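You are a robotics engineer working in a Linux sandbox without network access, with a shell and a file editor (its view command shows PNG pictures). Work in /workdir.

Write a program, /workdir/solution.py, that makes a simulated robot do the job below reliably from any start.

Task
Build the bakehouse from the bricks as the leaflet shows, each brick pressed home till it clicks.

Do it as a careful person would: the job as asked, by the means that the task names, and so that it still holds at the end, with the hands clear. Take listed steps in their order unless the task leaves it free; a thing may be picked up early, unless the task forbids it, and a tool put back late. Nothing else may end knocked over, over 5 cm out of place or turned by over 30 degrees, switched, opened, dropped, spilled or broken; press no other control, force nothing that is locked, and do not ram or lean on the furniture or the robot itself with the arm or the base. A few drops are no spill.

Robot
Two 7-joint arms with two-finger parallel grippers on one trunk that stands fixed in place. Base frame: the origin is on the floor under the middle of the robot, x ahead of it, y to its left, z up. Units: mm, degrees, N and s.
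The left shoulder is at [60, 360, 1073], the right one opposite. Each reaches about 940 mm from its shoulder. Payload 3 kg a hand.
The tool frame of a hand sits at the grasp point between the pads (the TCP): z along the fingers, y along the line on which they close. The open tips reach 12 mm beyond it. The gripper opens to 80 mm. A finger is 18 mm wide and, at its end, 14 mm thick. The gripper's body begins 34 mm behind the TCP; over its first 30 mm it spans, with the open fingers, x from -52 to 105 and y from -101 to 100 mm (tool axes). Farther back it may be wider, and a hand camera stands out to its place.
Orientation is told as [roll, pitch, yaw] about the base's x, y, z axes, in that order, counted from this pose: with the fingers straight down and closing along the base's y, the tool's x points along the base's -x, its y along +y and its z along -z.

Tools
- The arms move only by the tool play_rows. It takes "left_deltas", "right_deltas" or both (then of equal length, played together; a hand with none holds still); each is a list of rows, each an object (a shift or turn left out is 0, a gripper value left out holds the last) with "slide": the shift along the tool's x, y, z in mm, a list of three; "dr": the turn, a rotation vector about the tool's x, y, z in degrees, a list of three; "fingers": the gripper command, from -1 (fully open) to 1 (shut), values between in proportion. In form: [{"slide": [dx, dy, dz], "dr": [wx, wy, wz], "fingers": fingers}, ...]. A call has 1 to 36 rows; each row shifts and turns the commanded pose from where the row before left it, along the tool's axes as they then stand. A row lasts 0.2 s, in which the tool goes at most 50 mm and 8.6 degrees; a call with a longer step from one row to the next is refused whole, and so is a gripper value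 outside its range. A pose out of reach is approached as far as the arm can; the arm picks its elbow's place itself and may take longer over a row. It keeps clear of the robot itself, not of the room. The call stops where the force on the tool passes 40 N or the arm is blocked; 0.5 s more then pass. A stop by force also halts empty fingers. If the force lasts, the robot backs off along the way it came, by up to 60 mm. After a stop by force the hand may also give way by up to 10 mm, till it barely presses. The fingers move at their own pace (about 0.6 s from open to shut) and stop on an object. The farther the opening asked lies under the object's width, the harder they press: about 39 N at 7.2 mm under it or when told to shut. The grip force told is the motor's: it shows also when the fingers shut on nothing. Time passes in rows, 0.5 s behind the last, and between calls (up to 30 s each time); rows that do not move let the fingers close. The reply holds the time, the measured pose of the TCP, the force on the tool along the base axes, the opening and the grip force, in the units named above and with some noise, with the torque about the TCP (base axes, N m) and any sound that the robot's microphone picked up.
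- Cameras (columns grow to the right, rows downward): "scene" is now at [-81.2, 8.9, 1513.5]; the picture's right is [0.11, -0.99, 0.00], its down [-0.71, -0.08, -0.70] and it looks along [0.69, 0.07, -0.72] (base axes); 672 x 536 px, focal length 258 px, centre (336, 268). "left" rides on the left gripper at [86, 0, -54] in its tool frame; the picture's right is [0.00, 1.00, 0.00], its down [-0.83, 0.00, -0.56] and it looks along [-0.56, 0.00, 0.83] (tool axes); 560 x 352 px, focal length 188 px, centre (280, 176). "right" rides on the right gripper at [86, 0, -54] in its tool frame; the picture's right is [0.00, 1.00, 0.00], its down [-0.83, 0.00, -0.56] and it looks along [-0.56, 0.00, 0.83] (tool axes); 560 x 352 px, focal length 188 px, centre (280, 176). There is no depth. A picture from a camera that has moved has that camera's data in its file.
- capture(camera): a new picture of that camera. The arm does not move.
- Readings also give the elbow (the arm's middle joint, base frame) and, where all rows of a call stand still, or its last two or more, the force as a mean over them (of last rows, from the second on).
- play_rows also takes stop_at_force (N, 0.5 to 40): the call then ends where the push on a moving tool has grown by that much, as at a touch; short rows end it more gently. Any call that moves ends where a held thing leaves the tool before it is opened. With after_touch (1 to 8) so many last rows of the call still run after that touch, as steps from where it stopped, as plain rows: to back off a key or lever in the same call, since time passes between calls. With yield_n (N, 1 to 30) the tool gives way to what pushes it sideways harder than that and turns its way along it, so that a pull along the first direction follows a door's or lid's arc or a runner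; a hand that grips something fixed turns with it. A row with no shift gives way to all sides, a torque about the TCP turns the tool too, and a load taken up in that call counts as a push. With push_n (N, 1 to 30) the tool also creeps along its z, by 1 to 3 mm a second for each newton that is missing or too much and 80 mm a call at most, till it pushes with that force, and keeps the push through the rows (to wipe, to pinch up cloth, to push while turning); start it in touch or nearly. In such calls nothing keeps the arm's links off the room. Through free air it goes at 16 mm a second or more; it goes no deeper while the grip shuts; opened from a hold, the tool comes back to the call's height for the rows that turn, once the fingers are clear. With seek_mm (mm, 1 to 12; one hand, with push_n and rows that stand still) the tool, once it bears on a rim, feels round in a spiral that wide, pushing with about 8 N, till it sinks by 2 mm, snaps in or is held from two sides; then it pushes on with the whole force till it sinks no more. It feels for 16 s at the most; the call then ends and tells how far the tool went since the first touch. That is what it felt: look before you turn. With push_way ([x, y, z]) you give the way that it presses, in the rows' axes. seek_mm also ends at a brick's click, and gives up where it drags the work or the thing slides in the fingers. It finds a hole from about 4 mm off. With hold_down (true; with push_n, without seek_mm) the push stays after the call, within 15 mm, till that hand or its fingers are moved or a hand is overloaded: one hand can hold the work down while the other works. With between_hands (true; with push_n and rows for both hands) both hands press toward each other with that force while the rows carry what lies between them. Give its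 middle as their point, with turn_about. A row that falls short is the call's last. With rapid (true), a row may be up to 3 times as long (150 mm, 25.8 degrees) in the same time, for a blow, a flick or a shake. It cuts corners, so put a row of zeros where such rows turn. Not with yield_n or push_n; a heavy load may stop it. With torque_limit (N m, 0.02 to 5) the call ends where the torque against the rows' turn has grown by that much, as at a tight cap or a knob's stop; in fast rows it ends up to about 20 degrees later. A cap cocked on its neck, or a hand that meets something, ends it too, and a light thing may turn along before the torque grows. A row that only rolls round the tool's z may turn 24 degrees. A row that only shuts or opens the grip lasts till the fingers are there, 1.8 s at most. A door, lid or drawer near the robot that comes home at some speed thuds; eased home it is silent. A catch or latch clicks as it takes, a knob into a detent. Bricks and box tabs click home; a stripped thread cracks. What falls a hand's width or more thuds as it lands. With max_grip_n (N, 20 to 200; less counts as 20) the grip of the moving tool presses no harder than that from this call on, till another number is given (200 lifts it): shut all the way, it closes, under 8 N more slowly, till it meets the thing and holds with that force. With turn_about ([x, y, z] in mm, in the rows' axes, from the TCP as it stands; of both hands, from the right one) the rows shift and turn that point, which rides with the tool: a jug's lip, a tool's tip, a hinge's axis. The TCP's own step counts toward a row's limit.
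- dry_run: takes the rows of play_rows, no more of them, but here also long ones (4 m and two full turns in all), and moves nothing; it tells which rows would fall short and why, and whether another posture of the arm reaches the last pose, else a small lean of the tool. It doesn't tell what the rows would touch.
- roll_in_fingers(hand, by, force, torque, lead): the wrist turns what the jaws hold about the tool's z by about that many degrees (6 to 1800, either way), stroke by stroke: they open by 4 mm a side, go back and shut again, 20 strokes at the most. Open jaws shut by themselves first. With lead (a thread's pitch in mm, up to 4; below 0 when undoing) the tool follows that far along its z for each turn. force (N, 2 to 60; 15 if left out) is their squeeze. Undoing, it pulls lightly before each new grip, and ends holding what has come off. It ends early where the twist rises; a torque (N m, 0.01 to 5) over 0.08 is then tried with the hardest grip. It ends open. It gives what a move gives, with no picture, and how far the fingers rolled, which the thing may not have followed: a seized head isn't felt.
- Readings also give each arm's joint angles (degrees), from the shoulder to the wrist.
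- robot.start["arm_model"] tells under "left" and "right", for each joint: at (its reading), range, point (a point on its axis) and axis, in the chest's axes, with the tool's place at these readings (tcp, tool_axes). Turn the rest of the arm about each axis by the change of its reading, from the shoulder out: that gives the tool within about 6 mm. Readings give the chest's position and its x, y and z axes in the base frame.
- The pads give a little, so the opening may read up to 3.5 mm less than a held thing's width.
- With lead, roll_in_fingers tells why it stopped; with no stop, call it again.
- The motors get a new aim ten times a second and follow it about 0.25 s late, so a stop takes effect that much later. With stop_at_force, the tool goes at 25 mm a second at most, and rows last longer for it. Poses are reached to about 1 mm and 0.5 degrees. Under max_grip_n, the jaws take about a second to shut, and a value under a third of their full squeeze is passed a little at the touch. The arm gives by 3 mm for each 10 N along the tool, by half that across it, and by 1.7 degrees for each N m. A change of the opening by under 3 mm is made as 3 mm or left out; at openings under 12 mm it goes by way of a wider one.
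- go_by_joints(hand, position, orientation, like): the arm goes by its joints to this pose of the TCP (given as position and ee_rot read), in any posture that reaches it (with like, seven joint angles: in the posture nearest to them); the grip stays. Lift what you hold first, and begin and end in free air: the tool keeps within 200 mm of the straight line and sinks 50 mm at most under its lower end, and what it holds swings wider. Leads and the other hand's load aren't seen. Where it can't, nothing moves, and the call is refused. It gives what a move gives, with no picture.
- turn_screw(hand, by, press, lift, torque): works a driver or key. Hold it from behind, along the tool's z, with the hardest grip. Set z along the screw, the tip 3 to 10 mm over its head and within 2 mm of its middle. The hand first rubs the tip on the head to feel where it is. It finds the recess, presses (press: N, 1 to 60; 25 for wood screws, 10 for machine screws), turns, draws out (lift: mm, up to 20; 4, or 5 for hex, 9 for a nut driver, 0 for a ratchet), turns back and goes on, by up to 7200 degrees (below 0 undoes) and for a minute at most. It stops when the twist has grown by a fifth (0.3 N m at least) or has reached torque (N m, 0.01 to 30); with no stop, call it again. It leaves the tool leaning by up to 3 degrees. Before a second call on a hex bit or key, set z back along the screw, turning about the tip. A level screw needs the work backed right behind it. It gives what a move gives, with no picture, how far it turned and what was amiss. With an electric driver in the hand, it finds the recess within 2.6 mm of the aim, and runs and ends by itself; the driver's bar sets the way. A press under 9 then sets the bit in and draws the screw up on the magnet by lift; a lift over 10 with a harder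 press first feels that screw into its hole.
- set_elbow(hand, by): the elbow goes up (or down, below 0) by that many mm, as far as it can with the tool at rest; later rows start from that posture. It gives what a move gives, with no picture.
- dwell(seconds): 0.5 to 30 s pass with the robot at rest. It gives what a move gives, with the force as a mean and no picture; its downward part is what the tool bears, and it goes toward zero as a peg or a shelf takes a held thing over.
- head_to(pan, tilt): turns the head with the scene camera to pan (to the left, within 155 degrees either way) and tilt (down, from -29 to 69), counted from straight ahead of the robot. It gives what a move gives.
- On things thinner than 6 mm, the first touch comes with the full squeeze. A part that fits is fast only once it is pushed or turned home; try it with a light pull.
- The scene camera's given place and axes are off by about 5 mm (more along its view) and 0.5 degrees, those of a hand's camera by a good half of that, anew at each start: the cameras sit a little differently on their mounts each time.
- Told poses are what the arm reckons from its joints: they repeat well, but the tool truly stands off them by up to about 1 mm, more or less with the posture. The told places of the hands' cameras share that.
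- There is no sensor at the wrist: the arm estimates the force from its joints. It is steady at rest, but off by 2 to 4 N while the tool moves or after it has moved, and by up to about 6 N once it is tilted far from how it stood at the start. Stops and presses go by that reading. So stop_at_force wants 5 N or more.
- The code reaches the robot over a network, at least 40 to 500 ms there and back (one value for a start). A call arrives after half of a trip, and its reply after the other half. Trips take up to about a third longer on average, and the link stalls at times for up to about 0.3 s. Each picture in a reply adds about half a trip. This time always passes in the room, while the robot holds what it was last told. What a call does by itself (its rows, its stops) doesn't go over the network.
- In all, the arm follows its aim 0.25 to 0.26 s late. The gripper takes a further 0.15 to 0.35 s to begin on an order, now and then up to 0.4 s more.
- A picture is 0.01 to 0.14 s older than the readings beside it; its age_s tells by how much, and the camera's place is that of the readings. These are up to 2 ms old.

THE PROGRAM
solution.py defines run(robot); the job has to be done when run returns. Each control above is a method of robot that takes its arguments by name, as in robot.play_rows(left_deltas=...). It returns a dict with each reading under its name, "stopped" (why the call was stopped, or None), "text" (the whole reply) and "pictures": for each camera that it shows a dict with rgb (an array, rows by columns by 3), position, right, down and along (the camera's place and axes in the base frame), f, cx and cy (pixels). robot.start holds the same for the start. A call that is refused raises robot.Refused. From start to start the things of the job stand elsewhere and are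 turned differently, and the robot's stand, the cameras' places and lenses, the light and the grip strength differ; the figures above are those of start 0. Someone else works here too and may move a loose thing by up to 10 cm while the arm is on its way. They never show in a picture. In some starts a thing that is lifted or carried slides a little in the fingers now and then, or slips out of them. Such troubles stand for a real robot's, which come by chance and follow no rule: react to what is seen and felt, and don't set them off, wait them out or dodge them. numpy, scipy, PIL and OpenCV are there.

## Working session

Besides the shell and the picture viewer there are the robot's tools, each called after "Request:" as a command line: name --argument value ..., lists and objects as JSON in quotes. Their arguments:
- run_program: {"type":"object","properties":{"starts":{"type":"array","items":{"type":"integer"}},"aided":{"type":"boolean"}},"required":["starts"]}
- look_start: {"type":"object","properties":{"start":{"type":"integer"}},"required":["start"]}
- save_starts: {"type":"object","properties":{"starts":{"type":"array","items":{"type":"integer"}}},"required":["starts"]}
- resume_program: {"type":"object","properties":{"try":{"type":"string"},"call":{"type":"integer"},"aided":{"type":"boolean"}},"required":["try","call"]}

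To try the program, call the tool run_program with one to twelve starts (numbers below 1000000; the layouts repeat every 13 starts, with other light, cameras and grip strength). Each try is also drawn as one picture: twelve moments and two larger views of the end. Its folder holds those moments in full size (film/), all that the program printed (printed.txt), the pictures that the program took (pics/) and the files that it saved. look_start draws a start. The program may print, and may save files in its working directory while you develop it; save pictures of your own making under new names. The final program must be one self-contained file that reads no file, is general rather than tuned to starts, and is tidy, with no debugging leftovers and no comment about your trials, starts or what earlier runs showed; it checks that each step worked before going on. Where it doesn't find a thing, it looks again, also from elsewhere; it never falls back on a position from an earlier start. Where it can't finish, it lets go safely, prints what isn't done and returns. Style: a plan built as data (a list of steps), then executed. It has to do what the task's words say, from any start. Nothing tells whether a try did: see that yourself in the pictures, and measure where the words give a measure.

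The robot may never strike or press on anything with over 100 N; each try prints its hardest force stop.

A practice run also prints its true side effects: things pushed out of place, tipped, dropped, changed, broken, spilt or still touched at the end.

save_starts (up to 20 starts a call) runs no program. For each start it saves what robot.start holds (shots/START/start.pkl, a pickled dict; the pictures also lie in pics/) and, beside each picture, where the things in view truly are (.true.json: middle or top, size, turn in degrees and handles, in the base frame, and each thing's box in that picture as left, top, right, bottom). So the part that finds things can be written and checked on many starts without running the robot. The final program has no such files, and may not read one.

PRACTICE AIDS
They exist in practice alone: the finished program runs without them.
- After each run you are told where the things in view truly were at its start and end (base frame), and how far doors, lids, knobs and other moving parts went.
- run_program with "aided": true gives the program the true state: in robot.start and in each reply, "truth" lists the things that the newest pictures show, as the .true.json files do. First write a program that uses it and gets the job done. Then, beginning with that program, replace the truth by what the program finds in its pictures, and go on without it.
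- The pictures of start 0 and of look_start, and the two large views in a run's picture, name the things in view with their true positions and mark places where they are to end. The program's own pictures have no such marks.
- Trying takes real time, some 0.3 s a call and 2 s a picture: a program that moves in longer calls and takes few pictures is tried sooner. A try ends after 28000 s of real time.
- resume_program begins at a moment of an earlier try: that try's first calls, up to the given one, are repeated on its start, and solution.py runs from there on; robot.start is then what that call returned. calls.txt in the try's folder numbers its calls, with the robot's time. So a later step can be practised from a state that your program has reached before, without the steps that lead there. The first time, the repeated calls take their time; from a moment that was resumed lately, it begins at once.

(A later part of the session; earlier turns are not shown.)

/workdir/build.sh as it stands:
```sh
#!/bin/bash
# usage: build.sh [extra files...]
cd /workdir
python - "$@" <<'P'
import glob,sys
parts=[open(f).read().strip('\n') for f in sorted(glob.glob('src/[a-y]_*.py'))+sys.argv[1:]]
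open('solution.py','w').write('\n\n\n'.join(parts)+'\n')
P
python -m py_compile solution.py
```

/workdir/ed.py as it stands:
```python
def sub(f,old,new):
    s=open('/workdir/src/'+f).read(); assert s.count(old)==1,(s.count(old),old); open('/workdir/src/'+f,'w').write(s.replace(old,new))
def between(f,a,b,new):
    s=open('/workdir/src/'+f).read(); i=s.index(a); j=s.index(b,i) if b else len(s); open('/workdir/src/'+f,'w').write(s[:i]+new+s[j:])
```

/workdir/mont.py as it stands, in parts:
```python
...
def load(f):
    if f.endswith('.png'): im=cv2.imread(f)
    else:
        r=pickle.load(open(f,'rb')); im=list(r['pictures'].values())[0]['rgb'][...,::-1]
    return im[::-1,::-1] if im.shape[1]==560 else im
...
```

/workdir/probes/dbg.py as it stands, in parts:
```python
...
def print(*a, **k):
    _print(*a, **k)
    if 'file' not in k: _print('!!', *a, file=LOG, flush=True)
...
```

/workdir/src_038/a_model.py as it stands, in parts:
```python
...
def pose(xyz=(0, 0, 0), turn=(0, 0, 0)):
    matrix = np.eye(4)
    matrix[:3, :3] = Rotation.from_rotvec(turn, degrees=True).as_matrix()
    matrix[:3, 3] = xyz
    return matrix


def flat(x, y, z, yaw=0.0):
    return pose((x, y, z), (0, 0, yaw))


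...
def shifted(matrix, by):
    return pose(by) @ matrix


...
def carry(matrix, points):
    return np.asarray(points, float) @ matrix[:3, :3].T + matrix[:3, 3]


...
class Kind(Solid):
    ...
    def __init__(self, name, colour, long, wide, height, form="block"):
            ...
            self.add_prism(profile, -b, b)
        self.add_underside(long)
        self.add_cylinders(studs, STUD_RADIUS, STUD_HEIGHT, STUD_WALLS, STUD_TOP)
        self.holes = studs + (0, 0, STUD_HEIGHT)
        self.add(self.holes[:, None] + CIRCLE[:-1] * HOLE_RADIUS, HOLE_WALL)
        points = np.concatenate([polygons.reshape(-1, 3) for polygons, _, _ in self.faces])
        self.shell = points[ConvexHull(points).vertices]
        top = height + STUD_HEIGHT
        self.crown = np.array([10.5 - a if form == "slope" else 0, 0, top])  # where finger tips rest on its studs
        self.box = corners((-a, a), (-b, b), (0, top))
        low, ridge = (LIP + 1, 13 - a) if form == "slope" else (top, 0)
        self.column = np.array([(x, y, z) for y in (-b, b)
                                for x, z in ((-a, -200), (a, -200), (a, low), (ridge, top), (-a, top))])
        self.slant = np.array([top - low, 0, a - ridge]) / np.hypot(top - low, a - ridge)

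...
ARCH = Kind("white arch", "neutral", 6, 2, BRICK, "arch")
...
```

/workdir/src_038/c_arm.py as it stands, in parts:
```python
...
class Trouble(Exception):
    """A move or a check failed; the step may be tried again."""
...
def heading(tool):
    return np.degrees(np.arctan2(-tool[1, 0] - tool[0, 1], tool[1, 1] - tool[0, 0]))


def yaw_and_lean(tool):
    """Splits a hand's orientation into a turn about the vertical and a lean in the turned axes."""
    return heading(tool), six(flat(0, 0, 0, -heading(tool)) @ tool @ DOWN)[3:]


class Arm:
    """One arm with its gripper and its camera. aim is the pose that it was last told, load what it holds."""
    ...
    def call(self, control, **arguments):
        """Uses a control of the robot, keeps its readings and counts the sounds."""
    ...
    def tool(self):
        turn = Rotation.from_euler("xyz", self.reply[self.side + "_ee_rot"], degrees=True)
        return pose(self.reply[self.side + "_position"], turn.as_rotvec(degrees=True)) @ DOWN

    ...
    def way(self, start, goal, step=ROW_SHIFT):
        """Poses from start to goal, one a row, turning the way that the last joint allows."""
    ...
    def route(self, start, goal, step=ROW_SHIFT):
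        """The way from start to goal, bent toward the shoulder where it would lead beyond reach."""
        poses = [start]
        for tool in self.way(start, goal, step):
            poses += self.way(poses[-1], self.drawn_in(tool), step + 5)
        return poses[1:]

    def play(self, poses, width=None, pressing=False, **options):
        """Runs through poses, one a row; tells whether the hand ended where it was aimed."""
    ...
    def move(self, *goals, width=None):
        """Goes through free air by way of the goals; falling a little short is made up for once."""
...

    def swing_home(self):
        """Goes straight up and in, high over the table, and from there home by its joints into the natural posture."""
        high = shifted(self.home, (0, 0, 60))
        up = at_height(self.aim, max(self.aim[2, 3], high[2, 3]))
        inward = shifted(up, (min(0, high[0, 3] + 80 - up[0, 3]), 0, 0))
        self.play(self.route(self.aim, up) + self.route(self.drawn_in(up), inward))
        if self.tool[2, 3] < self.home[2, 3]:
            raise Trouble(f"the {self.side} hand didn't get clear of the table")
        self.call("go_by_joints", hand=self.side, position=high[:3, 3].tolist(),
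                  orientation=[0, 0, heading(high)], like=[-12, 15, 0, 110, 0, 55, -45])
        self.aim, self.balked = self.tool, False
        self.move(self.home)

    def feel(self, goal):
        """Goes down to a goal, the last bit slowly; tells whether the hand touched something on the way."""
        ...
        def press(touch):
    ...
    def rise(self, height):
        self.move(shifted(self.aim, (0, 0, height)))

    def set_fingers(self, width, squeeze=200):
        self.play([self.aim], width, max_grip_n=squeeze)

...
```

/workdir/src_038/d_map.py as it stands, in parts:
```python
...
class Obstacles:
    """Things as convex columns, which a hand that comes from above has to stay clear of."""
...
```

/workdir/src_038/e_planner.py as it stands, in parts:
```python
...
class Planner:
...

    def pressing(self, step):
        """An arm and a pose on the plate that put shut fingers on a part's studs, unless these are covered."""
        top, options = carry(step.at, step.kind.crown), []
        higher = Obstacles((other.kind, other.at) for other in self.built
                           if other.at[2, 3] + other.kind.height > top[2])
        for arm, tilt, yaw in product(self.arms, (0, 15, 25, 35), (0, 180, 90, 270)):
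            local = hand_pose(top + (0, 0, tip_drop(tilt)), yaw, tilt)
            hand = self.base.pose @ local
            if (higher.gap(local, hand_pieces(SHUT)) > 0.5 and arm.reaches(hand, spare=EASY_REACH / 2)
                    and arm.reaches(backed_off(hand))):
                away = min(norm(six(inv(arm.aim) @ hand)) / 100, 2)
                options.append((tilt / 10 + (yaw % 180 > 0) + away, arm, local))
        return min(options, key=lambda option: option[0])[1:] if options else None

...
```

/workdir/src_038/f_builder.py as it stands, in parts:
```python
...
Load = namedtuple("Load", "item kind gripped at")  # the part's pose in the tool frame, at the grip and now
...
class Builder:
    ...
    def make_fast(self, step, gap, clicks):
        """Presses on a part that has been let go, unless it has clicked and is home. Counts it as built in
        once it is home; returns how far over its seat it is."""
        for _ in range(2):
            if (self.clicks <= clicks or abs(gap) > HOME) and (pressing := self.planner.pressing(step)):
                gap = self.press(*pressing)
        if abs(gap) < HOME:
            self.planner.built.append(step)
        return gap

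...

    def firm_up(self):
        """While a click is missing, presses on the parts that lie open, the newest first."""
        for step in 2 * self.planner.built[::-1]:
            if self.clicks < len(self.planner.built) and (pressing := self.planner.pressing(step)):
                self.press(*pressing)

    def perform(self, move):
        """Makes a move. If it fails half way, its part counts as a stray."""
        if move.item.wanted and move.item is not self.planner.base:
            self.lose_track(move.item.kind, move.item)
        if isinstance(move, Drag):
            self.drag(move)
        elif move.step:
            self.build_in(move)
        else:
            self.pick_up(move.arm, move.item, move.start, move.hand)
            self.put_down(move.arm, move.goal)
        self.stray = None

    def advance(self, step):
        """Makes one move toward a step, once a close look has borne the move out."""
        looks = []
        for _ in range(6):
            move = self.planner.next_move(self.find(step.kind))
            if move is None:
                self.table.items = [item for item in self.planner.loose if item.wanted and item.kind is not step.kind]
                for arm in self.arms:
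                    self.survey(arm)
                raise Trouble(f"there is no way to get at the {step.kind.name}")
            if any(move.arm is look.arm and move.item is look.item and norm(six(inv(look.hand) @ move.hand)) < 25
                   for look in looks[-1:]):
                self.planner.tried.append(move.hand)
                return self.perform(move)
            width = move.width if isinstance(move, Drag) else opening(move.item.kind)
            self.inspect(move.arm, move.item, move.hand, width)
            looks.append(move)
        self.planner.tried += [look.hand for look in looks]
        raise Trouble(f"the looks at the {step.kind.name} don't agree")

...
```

```bash
cd /workdir; grep -n "SWING\|!!" runs/038_start232/log.txt | cut -c1-220 | head -30; awk '/c238 /,/c262 /' runs/038_start232/log.txt | cut -c1-260; sed -n 238,262p runs/038_start232/calls.txt; ls probes
```

```text
1:  SWING left False [6.1, -1.9, 7.5, 133.0, 0.3, 49.0, 13.3]
3:  SWING right False [4.3, -2.0, 1.4, 127.4, 0.0, 54.6, 5.5]
194:!! Trying again, since the white arch has left the fingers.
213:!! Standing the fallen white arch up.
227:!! Standing the fallen white arch up.
230:  SWING left False [-6.2, 46.5, 3.1, 92.8, -131.7, -1.7, -52.9]
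231:!! Trying again, since the left arm refused a move (it found no way there; nothing moved).
232:  SWING left False [18.6, 25.4, -22.8, 84.1, -163.2, -33.1, -9.7]
233:!! While recovering: the left arm refused a move (it found no way there; nothing moved).
236:!! While recovering: the left hand didn't get where it was sent.
239:!! While recovering: the left hand didn't get where it was sent.
241:  SWING left True [20.2, 22.3, -24.1, 85.0, -164.0, -32.9, -9.5]
242:!! Trying again, since the left arm refused a move (it found no way there; nothing moved).
245:!! While recovering: the left hand didn't get where it was sent.
248:!! While recovering: the left hand didn't get where it was sent.
251:!! While recovering: the left hand didn't get where it was sent.
253:  SWING left True [20.5, 21.8, -24.4, 84.8, -164.2, -33.0, -9.4]
254:!! Trying again, since the left arm refused a move (it found no way there; nothing moved).
257:!! While recovering: the left hand didn't get where it was sent.
260:!! While recovering: the left hand didn't get where it was sent.
263:!! While recovering: the left hand didn't get where it was sent.
265:  SWING left True [20.9, 21.0, -24.7, 85.2, -164.4, -32.9, -9.2]
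266:!! Trying again, since the left arm refused a move (it found no way there; nothing moved).
269:!! While recovering: the left hand didn't get where it was sent.
272:!! While recovering: the left hand didn't get where it was sent.
275:!! While recovering: the left hand didn't get where it was sent.
277:  SWING left True [21.1, 20.5, -24.9, 85.0, -164.6, -33.0, -9.1]
278:!! Trying again, since the left arm refused a move (it found no way there; nothing moved).
281:!! While recovering: the left hand didn't get where it was sent.
284:!! While recovering: the left hand didn't get where it was sent.
  look v064 c238 left at [772.5 301.3 838.7] -48 t 504.7 cpu 61 J [12, 68, -4, 43, -15, 93, -36]
  look v065 c240 left at [740.1 330.9 816.3] -2 t 508.2 cpu 61 J [7, 42, -5, 96, 5, 42, -3]
  look v066 c242 left at [750.6 319.8 816.1] 92 t 512.4 cpu 61 J [22, 46, -22, 92, 22, 46, 83]
!! Standing the fallen white arch up.
   play c245 l 11 {'stop_at_force': 7} at [749.3 329.7 761. ] off [-0.57 -0.79  0.5  -0.15 -0.2  -0.17] F [0.1, -1.5, 1.4] w 40.7  
   play c246 l 1 {'max_grip_n': 200} at [749.4 329.7 761.1] off [-0.42 -0.79  0.49 -0.15 -0.2  -0.17] F [0.2, -1.5, 1.3] w 30.4  
  SWING left False [-6.2, 46.5, 3.1, 92.8, -131.7, -1.7, -52.9]
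!! Trying again, since the left arm refused a move (it found no way there; nothing moved).
  SWING left False [18.6, 25.4, -22.8, 84.1, -163.2, -33.1, -9.7]
!! While recovering: the left arm refused a move (it found no way there; nothing moved).
   play c253 l 2  at [ 718.4  331.  1082. ] off [-21.26  -0.72  23.02  -0.26   0.9    0.31] F [-0.9, -2.4, 0.9] w 30.4  ['left hand out of reach, approached as far as the arm can: row 1 (row 1: joint 5, 6 at its end (1 is at the shoulder); short by 12.0 mm and
   play c254 l 1  at [ 718.6  330.6 1085.2] off [-19.06  -0.31  20.69  -0.16   0.9    0.31] F [-1.2, -2.1, 0.8] w 30.4  ['left hand out of reach, approached as far as the arm can: row 1 (row 1: joint 5, 6 at its end (1 is at the shoulder); short by 27.0 mm and
!! While recovering: the left hand didn't get where it was sent.
   play c255 l 2  at [ 717.2  330.6 1094. ] off [-21.41  -0.07  22.74  -0.     1.     0.  ] F [-0.9, -1.9, 1.1] w 30.4  ['left hand out of reach, approached as far as the arm can: row 1 (row 1: joint 5, 6 at its end (1 is at the shoulder); short by 12.0 mm and
   play c256 l 1  at [ 715.3  329.4 1103.4] off [-16.71   1.17  14.39  -0.     1.5    0.01] F [-0.4, -2.8, 1.6] w 30.4  ['left hand out of reach, approached as far as the arm can: row 1 (row 1: joint 5, 6 at its end (1 is at the shoulder); short by 22.0 mm and
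!! While recovering: the left hand didn't get where it was sent.
MAP 739.1 [('black brick', [743.0, -231.0], 0.9, 1), ('yellow slope', [664.0, -264.0], 0.9, 1), ('brown brick', [633.0, 358.0], 0.85, 1), ('long brown plate', [626.0, 173.0], 0.85, 1), ('red slope', [594.0, -129.0], 0.89, 1), ('red slope', [851.0, -319.0], 0.8
  SWING left True [20.2, 22.3, -24.1, 85.0, -164.0, -32.9, -9.5]
!! Trying again, since the left arm refused a move (it found no way there; nothing moved).
   play c259 l 2  at [ 715.5  329.5 1104.6] off [-25.92  -0.2   28.74  -0.     0.     0.  ] F [-0.1, -2.5, 1.2] w 30.4  ['left hand out of reach, approached as far as the arm can: row 1 (row 1: joint 5, 6 at its end (1 is at the shoulder); short by 19.0 mm and
   play c260 l 1  at [ 715.2  329.7 1105.3] off [-25.68  -0.4   28.01  -0.     0.5    0.  ] F [-0.2, -2.6, 1.9] w 30.4  ['left hand out of reach, approached as far as the arm can: row 1 (row 1: joint 5, 6 at its end (1 is at the shoulder); short by 38.0 mm and
!! While recovering: the left hand didn't get where it was sent.
   play c261 l 2  at [ 715.3  329.5 1106.3] off [-26.37   0.1   28.73  -0.     0.     0.  ] F [-0.1, -2.6, 1.5] w 30.4  ['left hand out of reach, approached as far as the arm can: row 1 (row 1: joint 5, 6 at its end (1 is at the shoulder); short by 19.0 mm and
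   play c262 l 1  at [ 715.3  329.6 1107.4] off [-25.63   0.    27.92  -0.     0.     0.  ] F [-0.3, -2.5, 1.4] w 30.4  ['left hand out of reach, approached as far as the arm can: row 1 (row 1: joint 5, 6 at its end (1 is at the shoulder); short by 38.0 mm and
238 504.9 s capture
239 508.2 s play_rows
240 508.4 s capture
241 512.4 s play_rows
242 512.6 s capture
243 527.8 s play_rows
244 529.0 s play_rows
245 531.9 s play_rows
246 533.2 s play_rows
247 534.3 s play_rows
248 536.5 s play_rows
249 537.7 s play_rows
250 538.8 s play_rows
251 539.9 s play_rows
252 540.8 s play_rows
253 541.6 s play_rows
254 542.5 s play_rows
255 543.6 s play_rows
256 544.6 s play_rows
257 545.5 s play_rows
258 546.4 s play_rows
259 547.3 s play_rows
260 548.2 s play_rows
261 549.0 s play_rows
262 550.1 s play_rows
dbg.py
drops.py
p1.py
p2.py
p3.py
p4.py
p4h.py
raster.py
short.py
```

```bash
cd /workdir; cat > /tmp/e1.py <<'EOF'
from ed import sub, between
# 1. press points
sub('a_model.py', """        self.crown = np.array([10.5 - a if form == "slope" else 0, 0, top])  # where finger tips rest on its studs
""", """        self.crown = np.array([10.5 - a if form == "slope" else 0, 0, top])  # where finger tips rest on its studs
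        self.ends = [] if long < 3 else [(14, 0, 14)] if form == "slope" else [(-32, 0, top), (32, 0, top)]
""")
between('e_planner.py', "    def pressing(self, step):", "        for arm, tilt, yaw in product(self.arms, (0, 15, 25, 35), (0, 180, 90, 270)):",
'''    def pressing(self, step, point):
        """An arm and a pose on the plate that put shut fingers on a point of a part, unless that is covered."""
        top, options = carry(step.at, point), []
        higher = Obstacles((other.kind, other.at) for other in self.built
                           if other is not step and other.at[2, 3] + other.kind.height > top[2])
''')
sub('f_builder.py', "(pressing := self.planner.pressing(step)):\n                gap = self.press(*pressing)",
    "(pressing := self.planner.pressing(step, step.kind.crown)):\n                gap = self.press(*pressing)")
between('f_builder.py', "    def firm_up(self):", "    def perform(self, move):",
'''    def firm_up(self):
        """While a click is missing, presses on the parts that lie open, the newest first, long ones also at their ends."""
        for step in 2 * self.planner.built[::-1]:
            for point in [*step.kind.ends, step.kind.crown]:
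                if self.clicks < len(self.planner.built) and (pressing := self.planner.pressing(step, point)):
                    self.press(*pressing)

''')
# 2. oscillation
sub('f_builder.py', "                   for look in looks[-1:]):", "                   for look in looks):")
# 3. wrist
between('c_arm.py', "    def swing_home(self):", "        if self.tool[2, 3] < self.home[2, 3]:",
'''    def eased(self):
        """The aim, turned about the sixth joint's axis as far as keeps that joint well off its nearer end."""
        *_, bend, roll = self.reply[self.side + "_joint angles"]
        return self.aim @ pose(turn=flat(0, 0, 0, self.sign * roll)[:3, 1] * max(0, -5 - bend))

    def swing_home(self):
        """Goes up and in, high over the table, and from there home by its joints into the natural posture."""
        high = shifted(self.home, (0, 0, 60))
        for _ in range(12):
            x, _, z = high[:3, 3] + (80, 0, 0) - self.aim[:3, 3]
            if z < 5 and x > -5:
                break
            shift = (0, 0, min(z, 60)) if z >= 5 else (max(x, -60), 0, 0)
            self.play(self.route(self.aim, shifted(self.eased(), shift)))
''')
EOF
python /tmp/e1.py; cat > probes/p5.py <<'EOF'
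np.set_printoptions(precision=1, suppress=True, linewidth=200)
def run(robot):
    arm = Arm(robot, 'left')
    _play = Arm.play
    def _p(self, *a, **k):
        r = _play(self, *a, **k)
        print(r, self.tool[:3, 3], yaw_and_lean(self.tool), self.reply['left_joint angles'], self.width, [l for l in self.reply['text'].splitlines() if 'reach' in l or 'heard' in l])
        return r
    Arm.play = _p
    arm.rise(40)
    try:
        arm.swing_home()
    except Trouble as t:
        print('TROUBLE', t)
    print(arm.tool[:3, 3], arm.reply['left_joint angles'], arm.width)
EOF
./build.sh probes/p5.py; awk 'length > 120' src/*.py
```

```text
            if (self.clicks <= clicks or abs(gap) > HOME) and (pressing := self.planner.pressing(step, step.kind.crown)):
        """While a click is missing, presses on the parts that lie open, the newest first, long ones also at their ends."""
```

Request:
resume_program --try "038_start232" --call 246

```text
start 232: the program ran to its end; ended at 540 s after 7 calls; force stops 0; side effects: bakehouse is still touched; picture: runs/039_start232/film.png
truly, at the start (base frame, mm): green base plate middle [800.0, -92.0, 745.0], turned 136.0 degrees; orange two-by-two building plate middle [788.0, 176.0, 745.0], turned 21.0 degrees; grey two-by-two brick middle [658.0, -24.0, 752.0], turned 164.0 degrees; grey two-by-two brick middle [656.0, -105.0, 752.0], turned -80.0 degrees; white two-by-six arch brick middle [803.0, 434.0, 752.0], turned 31.0 degrees; white two-by-two brick middle [692.0, -384.0, 752.0], turned -48.0 degrees; white two-by-two brick middle [737.0, 41.0, 752.0], turned -56.0 degrees; brown two-by-eight building plate middle [626.0, 174.0, 745.0], turned -97.0 degrees; red two-by-two brick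 middle [733.0, -322.0, 752.0], turned 131.0 degrees; red two-by-three sloped brick middle [595.0, -130.0, 752.0], turned 12.0 degrees; red two-by-three sloped brick middle [850.0, -318.0, 752.0], turned -14.0 degrees; black two-by-two brick middle [743.0, -229.0, 752.0], turned -60.0 degrees; brown two-by-two brick middle [634.0, 361.0, 752.0], turned 4.0 degrees; yellow two-by-two sloped brick middle [665.0, -262.0, 752.0], turned -47.0 degrees; white round brick middle [770.0, 279.0, 752.0], turned -31.0 degrees
truly, at the end (base frame, mm): green base plate middle [682.0, 6.0, 745.0], turned 136.0 degrees; orange two-by-two building plate middle [681.0, 29.0, 752.0], turned -44.0 degrees; grey two-by-two brick middle [704.0, 7.0, 758.0], turned 136.0 degrees; grey two-by-two brick middle [658.0, 51.0, 758.0], turned 46.0 degrees; white two-by-six arch brick middle [726.0, 333.0, 1025.0], turned 11.0 degrees; white two-by-two brick middle [692.0, -384.0, 752.0], turned -48.0 degrees; white two-by-two brick middle [751.0, 104.0, 752.0], turned -56.0 degrees; brown two-by-eight building plate middle [626.0, 174.0, 745.0], turned -97.0 degrees; red two-by-two brick middle [733.0, -322.0, 752.0], turned 131.0 degrees; red two-by-three sloped brick middle [595.0, -130.0, 752.0], turned 12.0 degrees; red two-by-three sloped brick middle [850.0, -318.0, 752.0], turned -14.0 degrees; black two-by-two brick middle [743.0, -229.0, 752.0], turned -60.0 degrees; brown two-by-two brick middle [634.0, 361.0, 752.0], turned 4.0 degrees; yellow two-by-two sloped brick middle [665.0, -262.0, 752.0], turned -47.0 degrees; white round brick middle [771.0, 242.0, 752.0], turned -31.0 degrees
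True [748.8 329.1 801. ] (np.float64(179.79169731310506), array([ 0.3, 39.7, -0. ])) [-6.2, 46.4, 3.0, 92.8, -131.7, -1.7, -52.9] 30.4 []
True [749.1 328.9 861.4] (np.float64(179.79169731310506), array([ 0.3, 39.7, -0. ])) [4.5, 40.2, -10.9, 95.0, -122.2, -9.7, -56.0] 30.4 []
True [749.2 329.7 921.4] (np.float64(-178.874065438151), array([-2.7, 42.6,  0. ])) [21.1, 36.0, -30.1, 97.8, -116.9, -13.5, -53.8] 30.4 []
True [749.3 329.2 981.4] (np.float64(-176.33840352065616), array([-8.6, 47.5, -0. ])) [45.0, 39.4, -57.4, 98.7, -115.7, -16.9, -43.6] 30.4 []
True [ 748.9  329.7 1032.9] (np.float64(-173.4344288841651), array([-14.7,  56.6,  -0. ])) [60.3, 42.9, -73.3, 102.5, -114.6, -12.0, -38.1] 30.4 []
True [ 719.6  329.7 1032.9] (np.float64(-171.84847081540332), array([-18.1,  62.4,   0. ])) [70.2, 39.9, -76.9, 111.5, -123.4, -0.4, -29.4] 30.4 []
TROUBLE the left arm refused a move (it found no way there; nothing moved)
[ 719.6  329.7 1032.9] [70.2, 39.9, -76.9, 111.5, -123.4, -0.4, -29.4] 30.4
```

```bash
cd /workdir; tail -32 runs/038_start232/log.txt | cut -c1-250; grep -h "SWING" runs/03[1-8]_*/log.txt | awk '{gsub(/[\[\],]/,""); if ($8>100 || $8<-100) print}' | sort | uniq | head -40
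```

```text
MAP 739.1 [('black brick', [743.0, -231.0], 0.9, 1), ('yellow slope', [664.0, -264.0], 0.9, 1), ('brown brick', [633.0, 358.0], 0.85, 1), ('long brown plate', [626.0, 173.0], 0.85, 1), ('red slope', [594.0, -129.0], 0.89, 1), ('red slope', [851.0, -3
  SWING left True [22.2, 19.4, -26.0, 85.2, -164.8, -33.0, -9.0]
!! Trying again, since the left arm refused a move (it found no way there; nothing moved).
   play c299 l 2  at [ 711.3  330.  1134.9] off [-27.58  -0.24  27.58   0.1    0.    -0.  ] F [-1.3, -2.3, 0.6] w 30.4  ['left hand out of reach, approached as far as the arm can: row 1 (row 1: joint 5, 6 at its end (1 is at the shoulder); short by 1
   play c300 l 1  at [ 710.8  330.3 1135.9] off [-27.23  -0.53  26.51   0.1    0.5    0.  ] F [-1.9, -1.9, 1.2] w 30.4  ['left hand out of reach, approached as far as the arm can: row 1 (row 1: joint 5, 6 at its end (1 is at the shoulder); short by 3
!! While recovering: the left hand didn't get where it was sent.
   play c301 l 2  at [ 711.2  330.1 1137.1] off [-27.25   0.1   27.63  -0.1    0.    -0.  ] F [-1.9, -1.8, 1.2] w 30.4  ['left hand out of reach, approached as far as the arm can: row 1 (row 1: joint 5, 6 at its end (1 is at the shoulder); short by 1
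   play c302 l 1  at [ 710.9  330.2 1137.8] off [-26.96   0.01  26.92  -0.1    0.    -0.  ] F [-1.7, -1.8, 1.1] w 30.4  ['left hand out of reach, approached as far as the arm can: row 1 (row 1: joint 5, 6 at its end (1 is at the shoulder); short by 3
!! While recovering: the left hand didn't get where it was sent.
   play c303 l 2  at [ 711.1  330.1 1139. ] off [-27.39  -0.05  27.48   0.     0.     0.  ] F [-1.7, -1.9, 1.2] w 30.4  ['left hand out of reach, approached as far as the arm can: row 1 (row 1: joint 5, 6 at its end (1 is at the shoulder); short by 1
   play c304 l 1  at [ 711.1  330.1 1140. ] off [-26.68  -0.04  26.78  -0.     0.     0.  ] F [-2.2, -2.0, 1.1] w 30.4  ['left hand out of reach, approached as far as the arm can: row 1 (row 1: joint 5, 6 at its end (1 is at the shoulder); short by 3
!! While recovering: the left hand didn't get where it was sent.
MAP 739.1 [('black brick', [743.0, -231.0], 0.9, 1), ('yellow slope', [664.0, -264.0], 0.9, 1), ('brown brick', [633.0, 358.0], 0.85, 1), ('long brown plate', [626.0, 173.0], 0.85, 1), ('red slope', [594.0, -129.0], 0.89, 1), ('red slope', [851.0, -3
   play c305 l 36 {'stop_at_force': 7} at [712.  329.7 961.4] off [0.77 0.39 0.51 0.1  0.   0.  ] F [-0.2, -1.4, 2.3] w 30.4  
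   play c306 l 36 {'stop_at_force': 7} at [713.1 329.1 783.4] off [2.1  0.98 0.75 0.   0.   0.  ] F [-1.2, -3.0, 1.0] w 30.4  
   play c307 l 9 {'stop_at_force': 7} at [713.1 328.4 761.3] off [ 8.3   1.71 -5.4   0.    0.    0.  ] F [0.5, -1.8, 2.5] w 30.4 stopped in row 7 (left hand): the force on the tool changed by as much 
   play c308 l 1 {'max_grip_n': 20} at [713.2 328.5 761.3] off [ 0.07 -0.1   0.07  0.   -0.   -0.  ] F [0.5, -1.8, 2.1] w 30.4  
   play c309 l 1 {'max_grip_n': 20} at [713.1 328.5 761.3] off [-0.  -0.1 -0.   0.  -0.  -0. ] F [0.6, -1.7, 2.0] w 40.5  
  SWING left True [-18.1, 41.1, 18.2, 104.8, -152.8, 10.7, -38.5]
   call go_by_joints left [ 639.9  480.5 1033.1] None
!! Not done: step 4, the white arch.
!! Not done: step 5, the white brick.
!! Not done: step 5, the white brick.
!! Not done: step 6, the long brown plate.
!! Not done: step 7, the red brick.
!! Not done: step 7, the red slope.
!! Not done: step 7, the red slope.
!! Not done: step 8, the black brick.
!! Not done: step 9, the brown brick.
!! Not done: step 10, the white round brick.
!! Not done: step 10, the yellow slope.
END calls 313 cpu 68
  SWING left False -6.2 46.5 3.1 92.8 -131.7 -1.7 -52.9
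  SWING left False 18.6 25.4 -22.8 84.1 -163.2 -33.1 -9.7
  SWING left True -18.1 41.1 18.2 104.8 -152.8 10.7 -38.5
  SWING left True 20.2 22.3 -24.1 85.0 -164.0 -32.9 -9.5
  SWING left True 20.5 21.8 -24.4 84.8 -164.2 -33.0 -9.4
  SWING left True 20.9 21.0 -24.7 85.2 -164.4 -32.9 -9.2
  SWING left True 21.1 20.5 -24.9 85.0 -164.6 -33.0 -9.1
  SWING left True 21.6 19.8 -25.3 85.2 -164.9 -33.0 -8.9
  SWING left True 22.2 19.4 -26.0 85.2 -164.8 -33.0 -9.0
  SWING right False 51.4 36.9 -24.3 114.1 -130.0 16.3 -17.7
```

```bash
cd /workdir; cat > probes/p5.py <<'EOF'
np.set_printoptions(precision=1, suppress=True, linewidth=200)
def run(robot):
    arm = Arm(robot, 'left')
    def show(tag): print(tag, arm.tool[:3, 3], arm.reply['left_ee_rot'], arm.reply['left_joint angles'], arm.width)
    def attempt(tag, **k):
        try:
            arm.call('go_by_joints', hand='left', **k); arm.aim = arm.tool; show(tag + ' OK'); return True
        except Trouble as t:
            print(tag, t); return False
    arm.rise(40); arm.rise(100); show('up')
    high = shifted(arm.home, (0, 0, 60))
    like = [-12, 15, 0, 110, 0, 55, -45]
    p = arm.tool[:3, 3]
    e = arm.reply['left_ee_rot']
    if attempt('same pose higher, natural', position=(p + (0, 0, 60)).tolist(), orientation=e, like=[-6, 40, 0, 93, 0, 20, -170]): 
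        attempt('then home', position=high[:3, 3].tolist(), orientation=[0, 0, heading(high)], like=like); return
    for yaw in (heading(high), 0, 90, 150, -150, 180):
        if attempt(f'home yaw {yaw}', position=high[:3, 3].tolist(), orientation=[0, 0, yaw], like=like): return
    for yaw in (0, 90, 150, -150, 180):
        if attempt(f'here yaw {yaw}', position=(p + (0, 0, 60)).tolist(), orientation=[0, 0, yaw], like=like): return
    for yaw in (heading(high), 180):
        if attempt(f'home yaw {yaw} nolike', position=high[:3, 3].tolist(), orientation=[0, 0, yaw]): return
    arm.set_fingers(60)
    attempt('empty', position=high[:3, 3].tolist(), orientation=[0, 0, heading(high)], like=like)
EOF
./build.sh probes/p5.py
```

```text
(no output)
```

Request:
resume_program --try "038_start232" --call 246

```text
start 232: the program ran to its end; ended at 543 s after 18 calls; force stops 0; side effects: none; picture: runs/040_start232/film.png
truly, at the start (base frame, mm): green base plate middle [800.0, -92.0, 745.0], turned 136.0 degrees; orange two-by-two building plate middle [788.0, 176.0, 745.0], turned 21.0 degrees; grey two-by-two brick middle [658.0, -24.0, 752.0], turned 164.0 degrees; grey two-by-two brick middle [656.0, -105.0, 752.0], turned -80.0 degrees; white two-by-six arch brick middle [803.0, 434.0, 752.0], turned 31.0 degrees; white two-by-two brick middle [692.0, -384.0, 752.0], turned -48.0 degrees; white two-by-two brick middle [737.0, 41.0, 752.0], turned -56.0 degrees; brown two-by-eight building plate middle [626.0, 174.0, 745.0], turned -97.0 degrees; red two-by-two brick middle [733.0, -322.0, 752.0], turned 131.0 degrees; red two-by-three sloped brick middle [595.0, -130.0, 752.0], turned 12.0 degrees; red two-by-three sloped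 brick middle [850.0, -318.0, 752.0], turned -14.0 degrees; black two-by-two brick middle [743.0, -229.0, 752.0], turned -60.0 degrees; brown two-by-two brick middle [634.0, 361.0, 752.0], turned 4.0 degrees; yellow two-by-two sloped brick middle [665.0, -262.0, 752.0], turned -47.0 degrees; white round brick middle [770.0, 279.0, 752.0], turned -31.0 degrees
truly, at the end (base frame, mm): green base plate middle [682.0, 6.0, 745.0], turned 136.0 degrees; orange two-by-two building plate middle [681.0, 29.0, 752.0], turned -44.0 degrees; grey two-by-two brick middle [704.0, 7.0, 758.0], turned 136.0 degrees; grey two-by-two brick middle [658.0, 51.0, 758.0], turned 46.0 degrees; white two-by-six arch brick middle [752.0, 329.0, 752.0], turned 0.0 degrees; white two-by-two brick middle [692.0, -384.0, 752.0], turned -48.0 degrees; white two-by-two brick middle [751.0, 104.0, 752.0], turned -56.0 degrees; brown two-by-eight building plate middle [626.0, 174.0, 745.0], turned -97.0 degrees; red two-by-two brick middle [733.0, -322.0, 752.0], turned 131.0 degrees; red two-by-three sloped brick middle [595.0, -130.0, 752.0], turned 12.0 degrees; red two-by-three sloped brick middle [850.0, -318.0, 752.0], turned -14.0 degrees; black two-by-two brick middle [743.0, -229.0, 752.0], turned -60.0 degrees; brown two-by-two brick middle [634.0, 361.0, 752.0], turned 4.0 degrees; yellow two-by-two sloped brick middle [665.0, -262.0, 752.0], turned -47.0 degrees; white round brick middle [771.0, 242.0, 752.0], turned -31.0 degrees
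up [749.4 329.2 901.7] [0.3, 39.8, -180.0] [15.6, 38.7, -25.1, 94.3, -118.8, -17.1, -53.4] 30.4
same pose higher, natural the left arm refused a move (it found no way there; nothing moved)
home yaw -33.0 the left arm refused a move (it found no way there; nothing moved)
home yaw 0 the left arm refused a move (it found no way there; nothing moved)
home yaw 90 the left arm refused a move (it found no way there; nothing moved)
home yaw 150 the left arm refused a move (it found no way there; nothing moved)
home yaw -150 the left arm refused a move (it found no way there; nothing moved)
home yaw 180 the left arm refused a move (it found no way there; nothing moved)
here yaw 0 the left arm refused a move (it found no way there; nothing moved)
here yaw 90 the left arm refused a move (it found no way there; nothing moved)
here yaw 150 the left arm refused a move (it found no way there; nothing moved)
here yaw -150 the left arm refused a move (it found no way there; nothing moved)
here yaw 180 the left arm refused a move (it found no way there; nothing moved)
home yaw -33.0 nolike the left arm refused a move (it found no way there; nothing moved)
home yaw 180 nolike the left arm refused a move (it found no way there; nothing moved)
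empty OK [ 639.8  480.1 1033.5] [0.0, 0.0, -32.9] [-7.8, 9.6, -4.1, 111.9, 0.8, 58.6, -45.2] 60.3
```

```bash
cd /workdir; python - <<'EOF'
import pickle, numpy as np, glob
np.set_printoptions(precision=2, suppress=True, linewidth=200)
from scipy.spatial.transform import Rotation as R
f=sorted(glob.glob('shots/*/start.pkl'))[0]
s=pickle.load(open(f,'rb'))
for side,sign in (('left',1),('right',-1)):
    m=s['arm_model'][side]
    print(side, m.keys() if isinstance(m,dict) else type(m))
    T=np.array(m['tool_axes'])
    js=m['joints']
    q=[j['at'] for j in js]; print(q)
    for name,TT in (('rows',T),):
        for i in (4,5,6):
            print(i+1,'axis in tool', TT@np.array(js[i]['axis']))
    W=R.from_euler('z',sign*q[6],degrees=True)
    print('J6 model',W.as_matrix()[:,1],'J5 model',(W*R.from_euler('y',-q[5],degrees=True)).as_matrix()[:,2])
EOF
grep -h -B3 -A2 "call go_by_joints" runs/0[23]*/log.txt | grep -c load; for f in runs/0[23]*/log.txt; do awk -v f=$f '/max_grip_n.: 200/{h=1} /max_grip_n.: 20}/{h=0} /left the fingers/{h=0} /go_by_joints/{if(h) print f, $0}' $f; done | head
```

```text
left dict_keys(['at', 'range', 'point', 'axis', 'slides', 'tcp', 'tool_axes'])
0Traceback (most recent call last):
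  File "<stdin>", line 10, in <module>
KeyError: 'joints'
```

```bash
cd /workdir; python - <<'EOF'
import pickle, numpy as np, glob
np.set_printoptions(precision=2, suppress=True, linewidth=200)
from scipy.spatial.transform import Rotation as R
f=sorted(glob.glob('shots/*/start.pkl'))[0]
s=pickle.load(open(f,'rb'))
for side,sign in (('left',1),('right',-1)):
    m=s['arm_model'][side]
    T=np.array(m['tool_axes'])
    q=m['at']; print(side,q, m['range'])
    for i in (4,5,6):
        print(i+1,'axis in tool', T@np.array(m['axis'][i]), 'point', T@(np.array(m['point'][i])-m['tcp']))
    W=R.from_euler('z',sign*q[6],degrees=True)
    print('J6 model',W.as_matrix()[:,1],'J5 model',(W*R.from_euler('y',-q[5],degrees=True)).as_matrix()[:,2])
EOF
```

```text
left [13.11, -8.29, 4.82, 133.9, 0.85, 54.36, 17.36] [[-164.0, 164.0], [-99.0, 99.0], [-164.0, 164.0], [6.0, 174.0], [-164.0, 164.0], [-33.0, 179.0], [-209.0, 119.0]]
5 axis in tool [ 0.78  0.24 -0.58] point [  83.99   26.27 -207.01]
6 axis in tool [-0.3   0.95  0.  ] point [  83.99   26.27 -207.01]
7 axis in tool [ 0. -0. -1.] point [  -0.01    0.   -100.  ]
J6 model [-0.3   0.95  0.  ] J5 model [-0.78 -0.24  0.58]
right [9.49, -18.39, 8.31, 138.27, 3.06, 60.0, 15.86] [[-164.0, 164.0], [-99.0, 99.0], [-164.0, 164.0], [6.0, 174.0], [-164.0, 164.0], [-33.0, 179.0], [-209.0, 119.0]]
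5 axis in tool [-0.83  0.24  0.5 ] point [  84.62  -24.03 -207.06]
6 axis in tool [ 0.27  0.96 -0.  ] point [  84.62  -24.03 -207.06]
7 axis in tool [ 0. -0.  1.] point [  -0.04    0.04 -100.  ]
J6 model [0.27 0.96 0.  ] J5 model [-0.83  0.24  0.5 ]
```

```bash
cd /workdir; cat > /tmp/e2.py <<'EOF'
from ed import sub, between
between('c_arm.py', "    def eased(self):", "    def feel(self, goal):",
'''    def unwind(self, high):
        """Goes up to a pose's height and in toward it. Meanwhile the wrist is kept from bending back to its stop and,
        once there is room, turned round the forearm until it bends the natural way."""
        for _ in range(24):
            *_, twist, bend, roll = self.reply[self.side + "_joint angles"]
            x, _, z = high[:3, 3] + (80, 0, 0) - self.aim[:3, 3]
            if z < 5 and x > -5 and abs(twist) < 60:
                break
            wrist = flat(0, 0, 0, self.sign * roll)
            turn = wrist[:3, 1] * np.clip((25 if abs(twist) > 60 else 0) - bend, 0, 16)
            if z < 65 and bend > 10:
                turn += self.sign * (wrist @ pose(turn=(0, -bend, 0)))[:3, 2] * np.clip(twist, -20, 20)
            shift = np.array([np.clip(x, -60, 0) * (z < 65), 0, np.clip(z, 0, 60)])
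            self.play([shifted(self.aim, s * shift) @ pose(turn=s * turn) for s in (0.25, 0.5, 0.75, 1)])
        if self.tool[2, 3] < high[2, 3] - 60:
            raise Trouble(f"the {self.side} hand didn't get clear of the table")

    def swing_home(self):
        """Goes home high over the table, into the natural posture: by its joints if it is empty."""
        high = shifted(self.home, (0, 0, 60))
        self.unwind(high)
        if self.load:
            self.call("set_elbow", hand=self.side, by=200)
        else:
            self.call("go_by_joints", hand=self.side, position=high[:3, 3].tolist(),
                      orientation=[0, 0, heading(high)], like=[-12, 15, 0, 110, 0, 55, -45])
        self.aim, self.balked = self.tool, False
        self.move(high, self.home)

''')
EOF
python /tmp/e2.py; cat > probes/p5.py <<'EOF'
np.set_printoptions(precision=1, suppress=True, linewidth=200)
def run(robot):
    arm = Arm(robot, 'left')
    _call = Arm.call
    def _p(self, c, **k):
        r = _call(self, c, **k)
        print(c, self.tool[:3, 3], round(heading(self.tool)), yaw_and_lean(self.tool)[1], self.reply['left_joint angles'], self.reply['left_elbow'], self.width, [l[:150] for l in self.reply['text'].splitlines() if 'reach' in l or 'heard' in l or 'elbow w' in l])
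        return r
    Arm.call = _p
    arm.load = Load(None, ARCH, np.eye(4), np.eye(4))
    arm.rise(40)
    try:
        arm.swing_home()
    except Trouble as t:
        print('TROUBLE', t)
    print(arm.twisted)
EOF
./build.sh probes/p5.py
```

```text
(no output)
```

Request:
resume_program --try "038_start232" --call 246

```text
start 232: the program ran to its end; ended at 548 s after 9 calls; force stops 0; side effects: none; picture: runs/041_start232/film.png
truly, at the start (base frame, mm): green base plate middle [800.0, -92.0, 745.0], turned 136.0 degrees; orange two-by-two building plate middle [788.0, 176.0, 745.0], turned 21.0 degrees; grey two-by-two brick middle [658.0, -24.0, 752.0], turned 164.0 degrees; grey two-by-two brick middle [656.0, -105.0, 752.0], turned -80.0 degrees; white two-by-six arch brick middle [803.0, 434.0, 752.0], turned 31.0 degrees; white two-by-two brick middle [692.0, -384.0, 752.0], turned -48.0 degrees; white two-by-two brick middle [737.0, 41.0, 752.0], turned -56.0 degrees; brown two-by-eight building plate middle [626.0, 174.0, 745.0], turned -97.0 degrees; red two-by-two brick middle [733.0, -322.0, 752.0], turned 131.0 degrees; red two-by-three sloped brick middle [595.0, -130.0, 752.0], turned 12.0 degrees; red two-by-three sloped brick middle [850.0, -318.0, 752.0], turned -14.0 degrees; black two-by-two brick middle [743.0, -229.0, 752.0], turned -60.0 degrees; brown two-by-two brick middle [634.0, 361.0, 752.0], turned 4.0 degrees; yellow two-by-two sloped brick middle [665.0, -262.0, 752.0], turned -47.0 degrees; white round brick middle [770.0, 279.0, 752.0], turned -31.0 degrees
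truly, at the end (base frame, mm): green base plate middle [682.0, 6.0, 745.0], turned 136.0 degrees; orange two-by-two building plate middle [681.0, 29.0, 752.0], turned -44.0 degrees; grey two-by-two brick middle [704.0, 7.0, 758.0], turned 136.0 degrees; grey two-by-two brick middle [658.0, 51.0, 758.0], turned 46.0 degrees; white two-by-six arch brick middle [839.0, 383.0, 758.0], turned 8.0 degrees; white two-by-two brick middle [692.0, -384.0, 752.0], turned -48.0 degrees; white two-by-two brick middle [751.0, 104.0, 752.0], turned -56.0 degrees; brown two-by-eight building plate middle [626.0, 174.0, 745.0], turned -97.0 degrees; red two-by-two brick middle [733.0, -322.0, 752.0], turned 131.0 degrees; red two-by-three sloped brick middle [595.0, -130.0, 752.0], turned 12.0 degrees; red two-by-three sloped brick middle [850.0, -318.0, 752.0], turned -14.0 degrees; black two-by-two brick middle [743.0, -229.0, 752.0], turned -60.0 degrees; brown two-by-two brick middle [634.0, 361.0, 752.0], turned 4.0 degrees; yellow two-by-two sloped brick middle [665.0, -262.0, 752.0], turned -47.0 degrees; white round brick middle [771.0, 242.0, 752.0], turned -31.0 degrees
play_rows [748.8 329.1 801. ] 180 [ 0.3 39.7 -0. ] [-6.2, 46.4, 3.0, 92.8, -131.7, -1.7, -52.9] [344.9, 387.1, 1231.0] 30.4 []
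play_rows [749.2 329.  861.7] -175 [-10.2  49.8  -0. ] [4.0, 35.1, -3.6, 104.7, -126.3, 14.9, -51.7] [308.9, 347.9, 1284.1] 30.4 []
play_rows [748.8 329.  921.2] -172 [-16.   56.3  -0. ] [8.9, 27.4, -5.9, 110.7, -118.8, 24.7, -57.2] [277.1, 335.0, 1316.0] 30.4 []
play_rows [748.8 329.4 981.4] -172 [-15.9  56.7  -0. ] [9.2, 21.0, -7.0, 112.3, -111.2, 22.4, -66.4] [249.0, 339.1, 1338.9] 30.4 []
play_rows [ 719.7  329.  1033. ] -151 [-1.7 53.8 -0. ] [9.6, 11.7, -5.5, 118.9, -86.5, 27.2, -72.1] [204.1, 343.8, 1366.1] 30.4 []
play_rows [ 720.   328.6 1032.3] -132 [11.4 43.8 -0. ] [7.8, 11.9, -3.7, 118.2, -66.7, 27.3, -72.4] [205.1, 346.0, 1365.0] 30.4 []
play_rows [ 719.6  329.6 1033.3] -114 [19.8 30.   0. ] [4.9, 12.0, -1.0, 117.3, -46.1, 28.2, -73.5] [206.0, 348.9, 1365.1] 30.4 []
set_elbow [ 719.6  329.4 1033.3] -115 [19.8 30.   0. ] [5.0, 11.9, -1.1, 117.3, -46.2, 28.2, -73.5] [206.0, 348.9, 1365.1] 30.4 ['left hand out of reach, approached as far as the arm can: row 1']
play_rows [639.4 479.7 978.1] -33 [-0.2 -0.   0. ] [-6.0, 13.4, -6.0, 115.4, 2.0, 51.4, -45.6] [211.9, 384.9, 1360.9] 0.0 ['heard: thud']
TROUBLE the white arch has left the fingers
False
```

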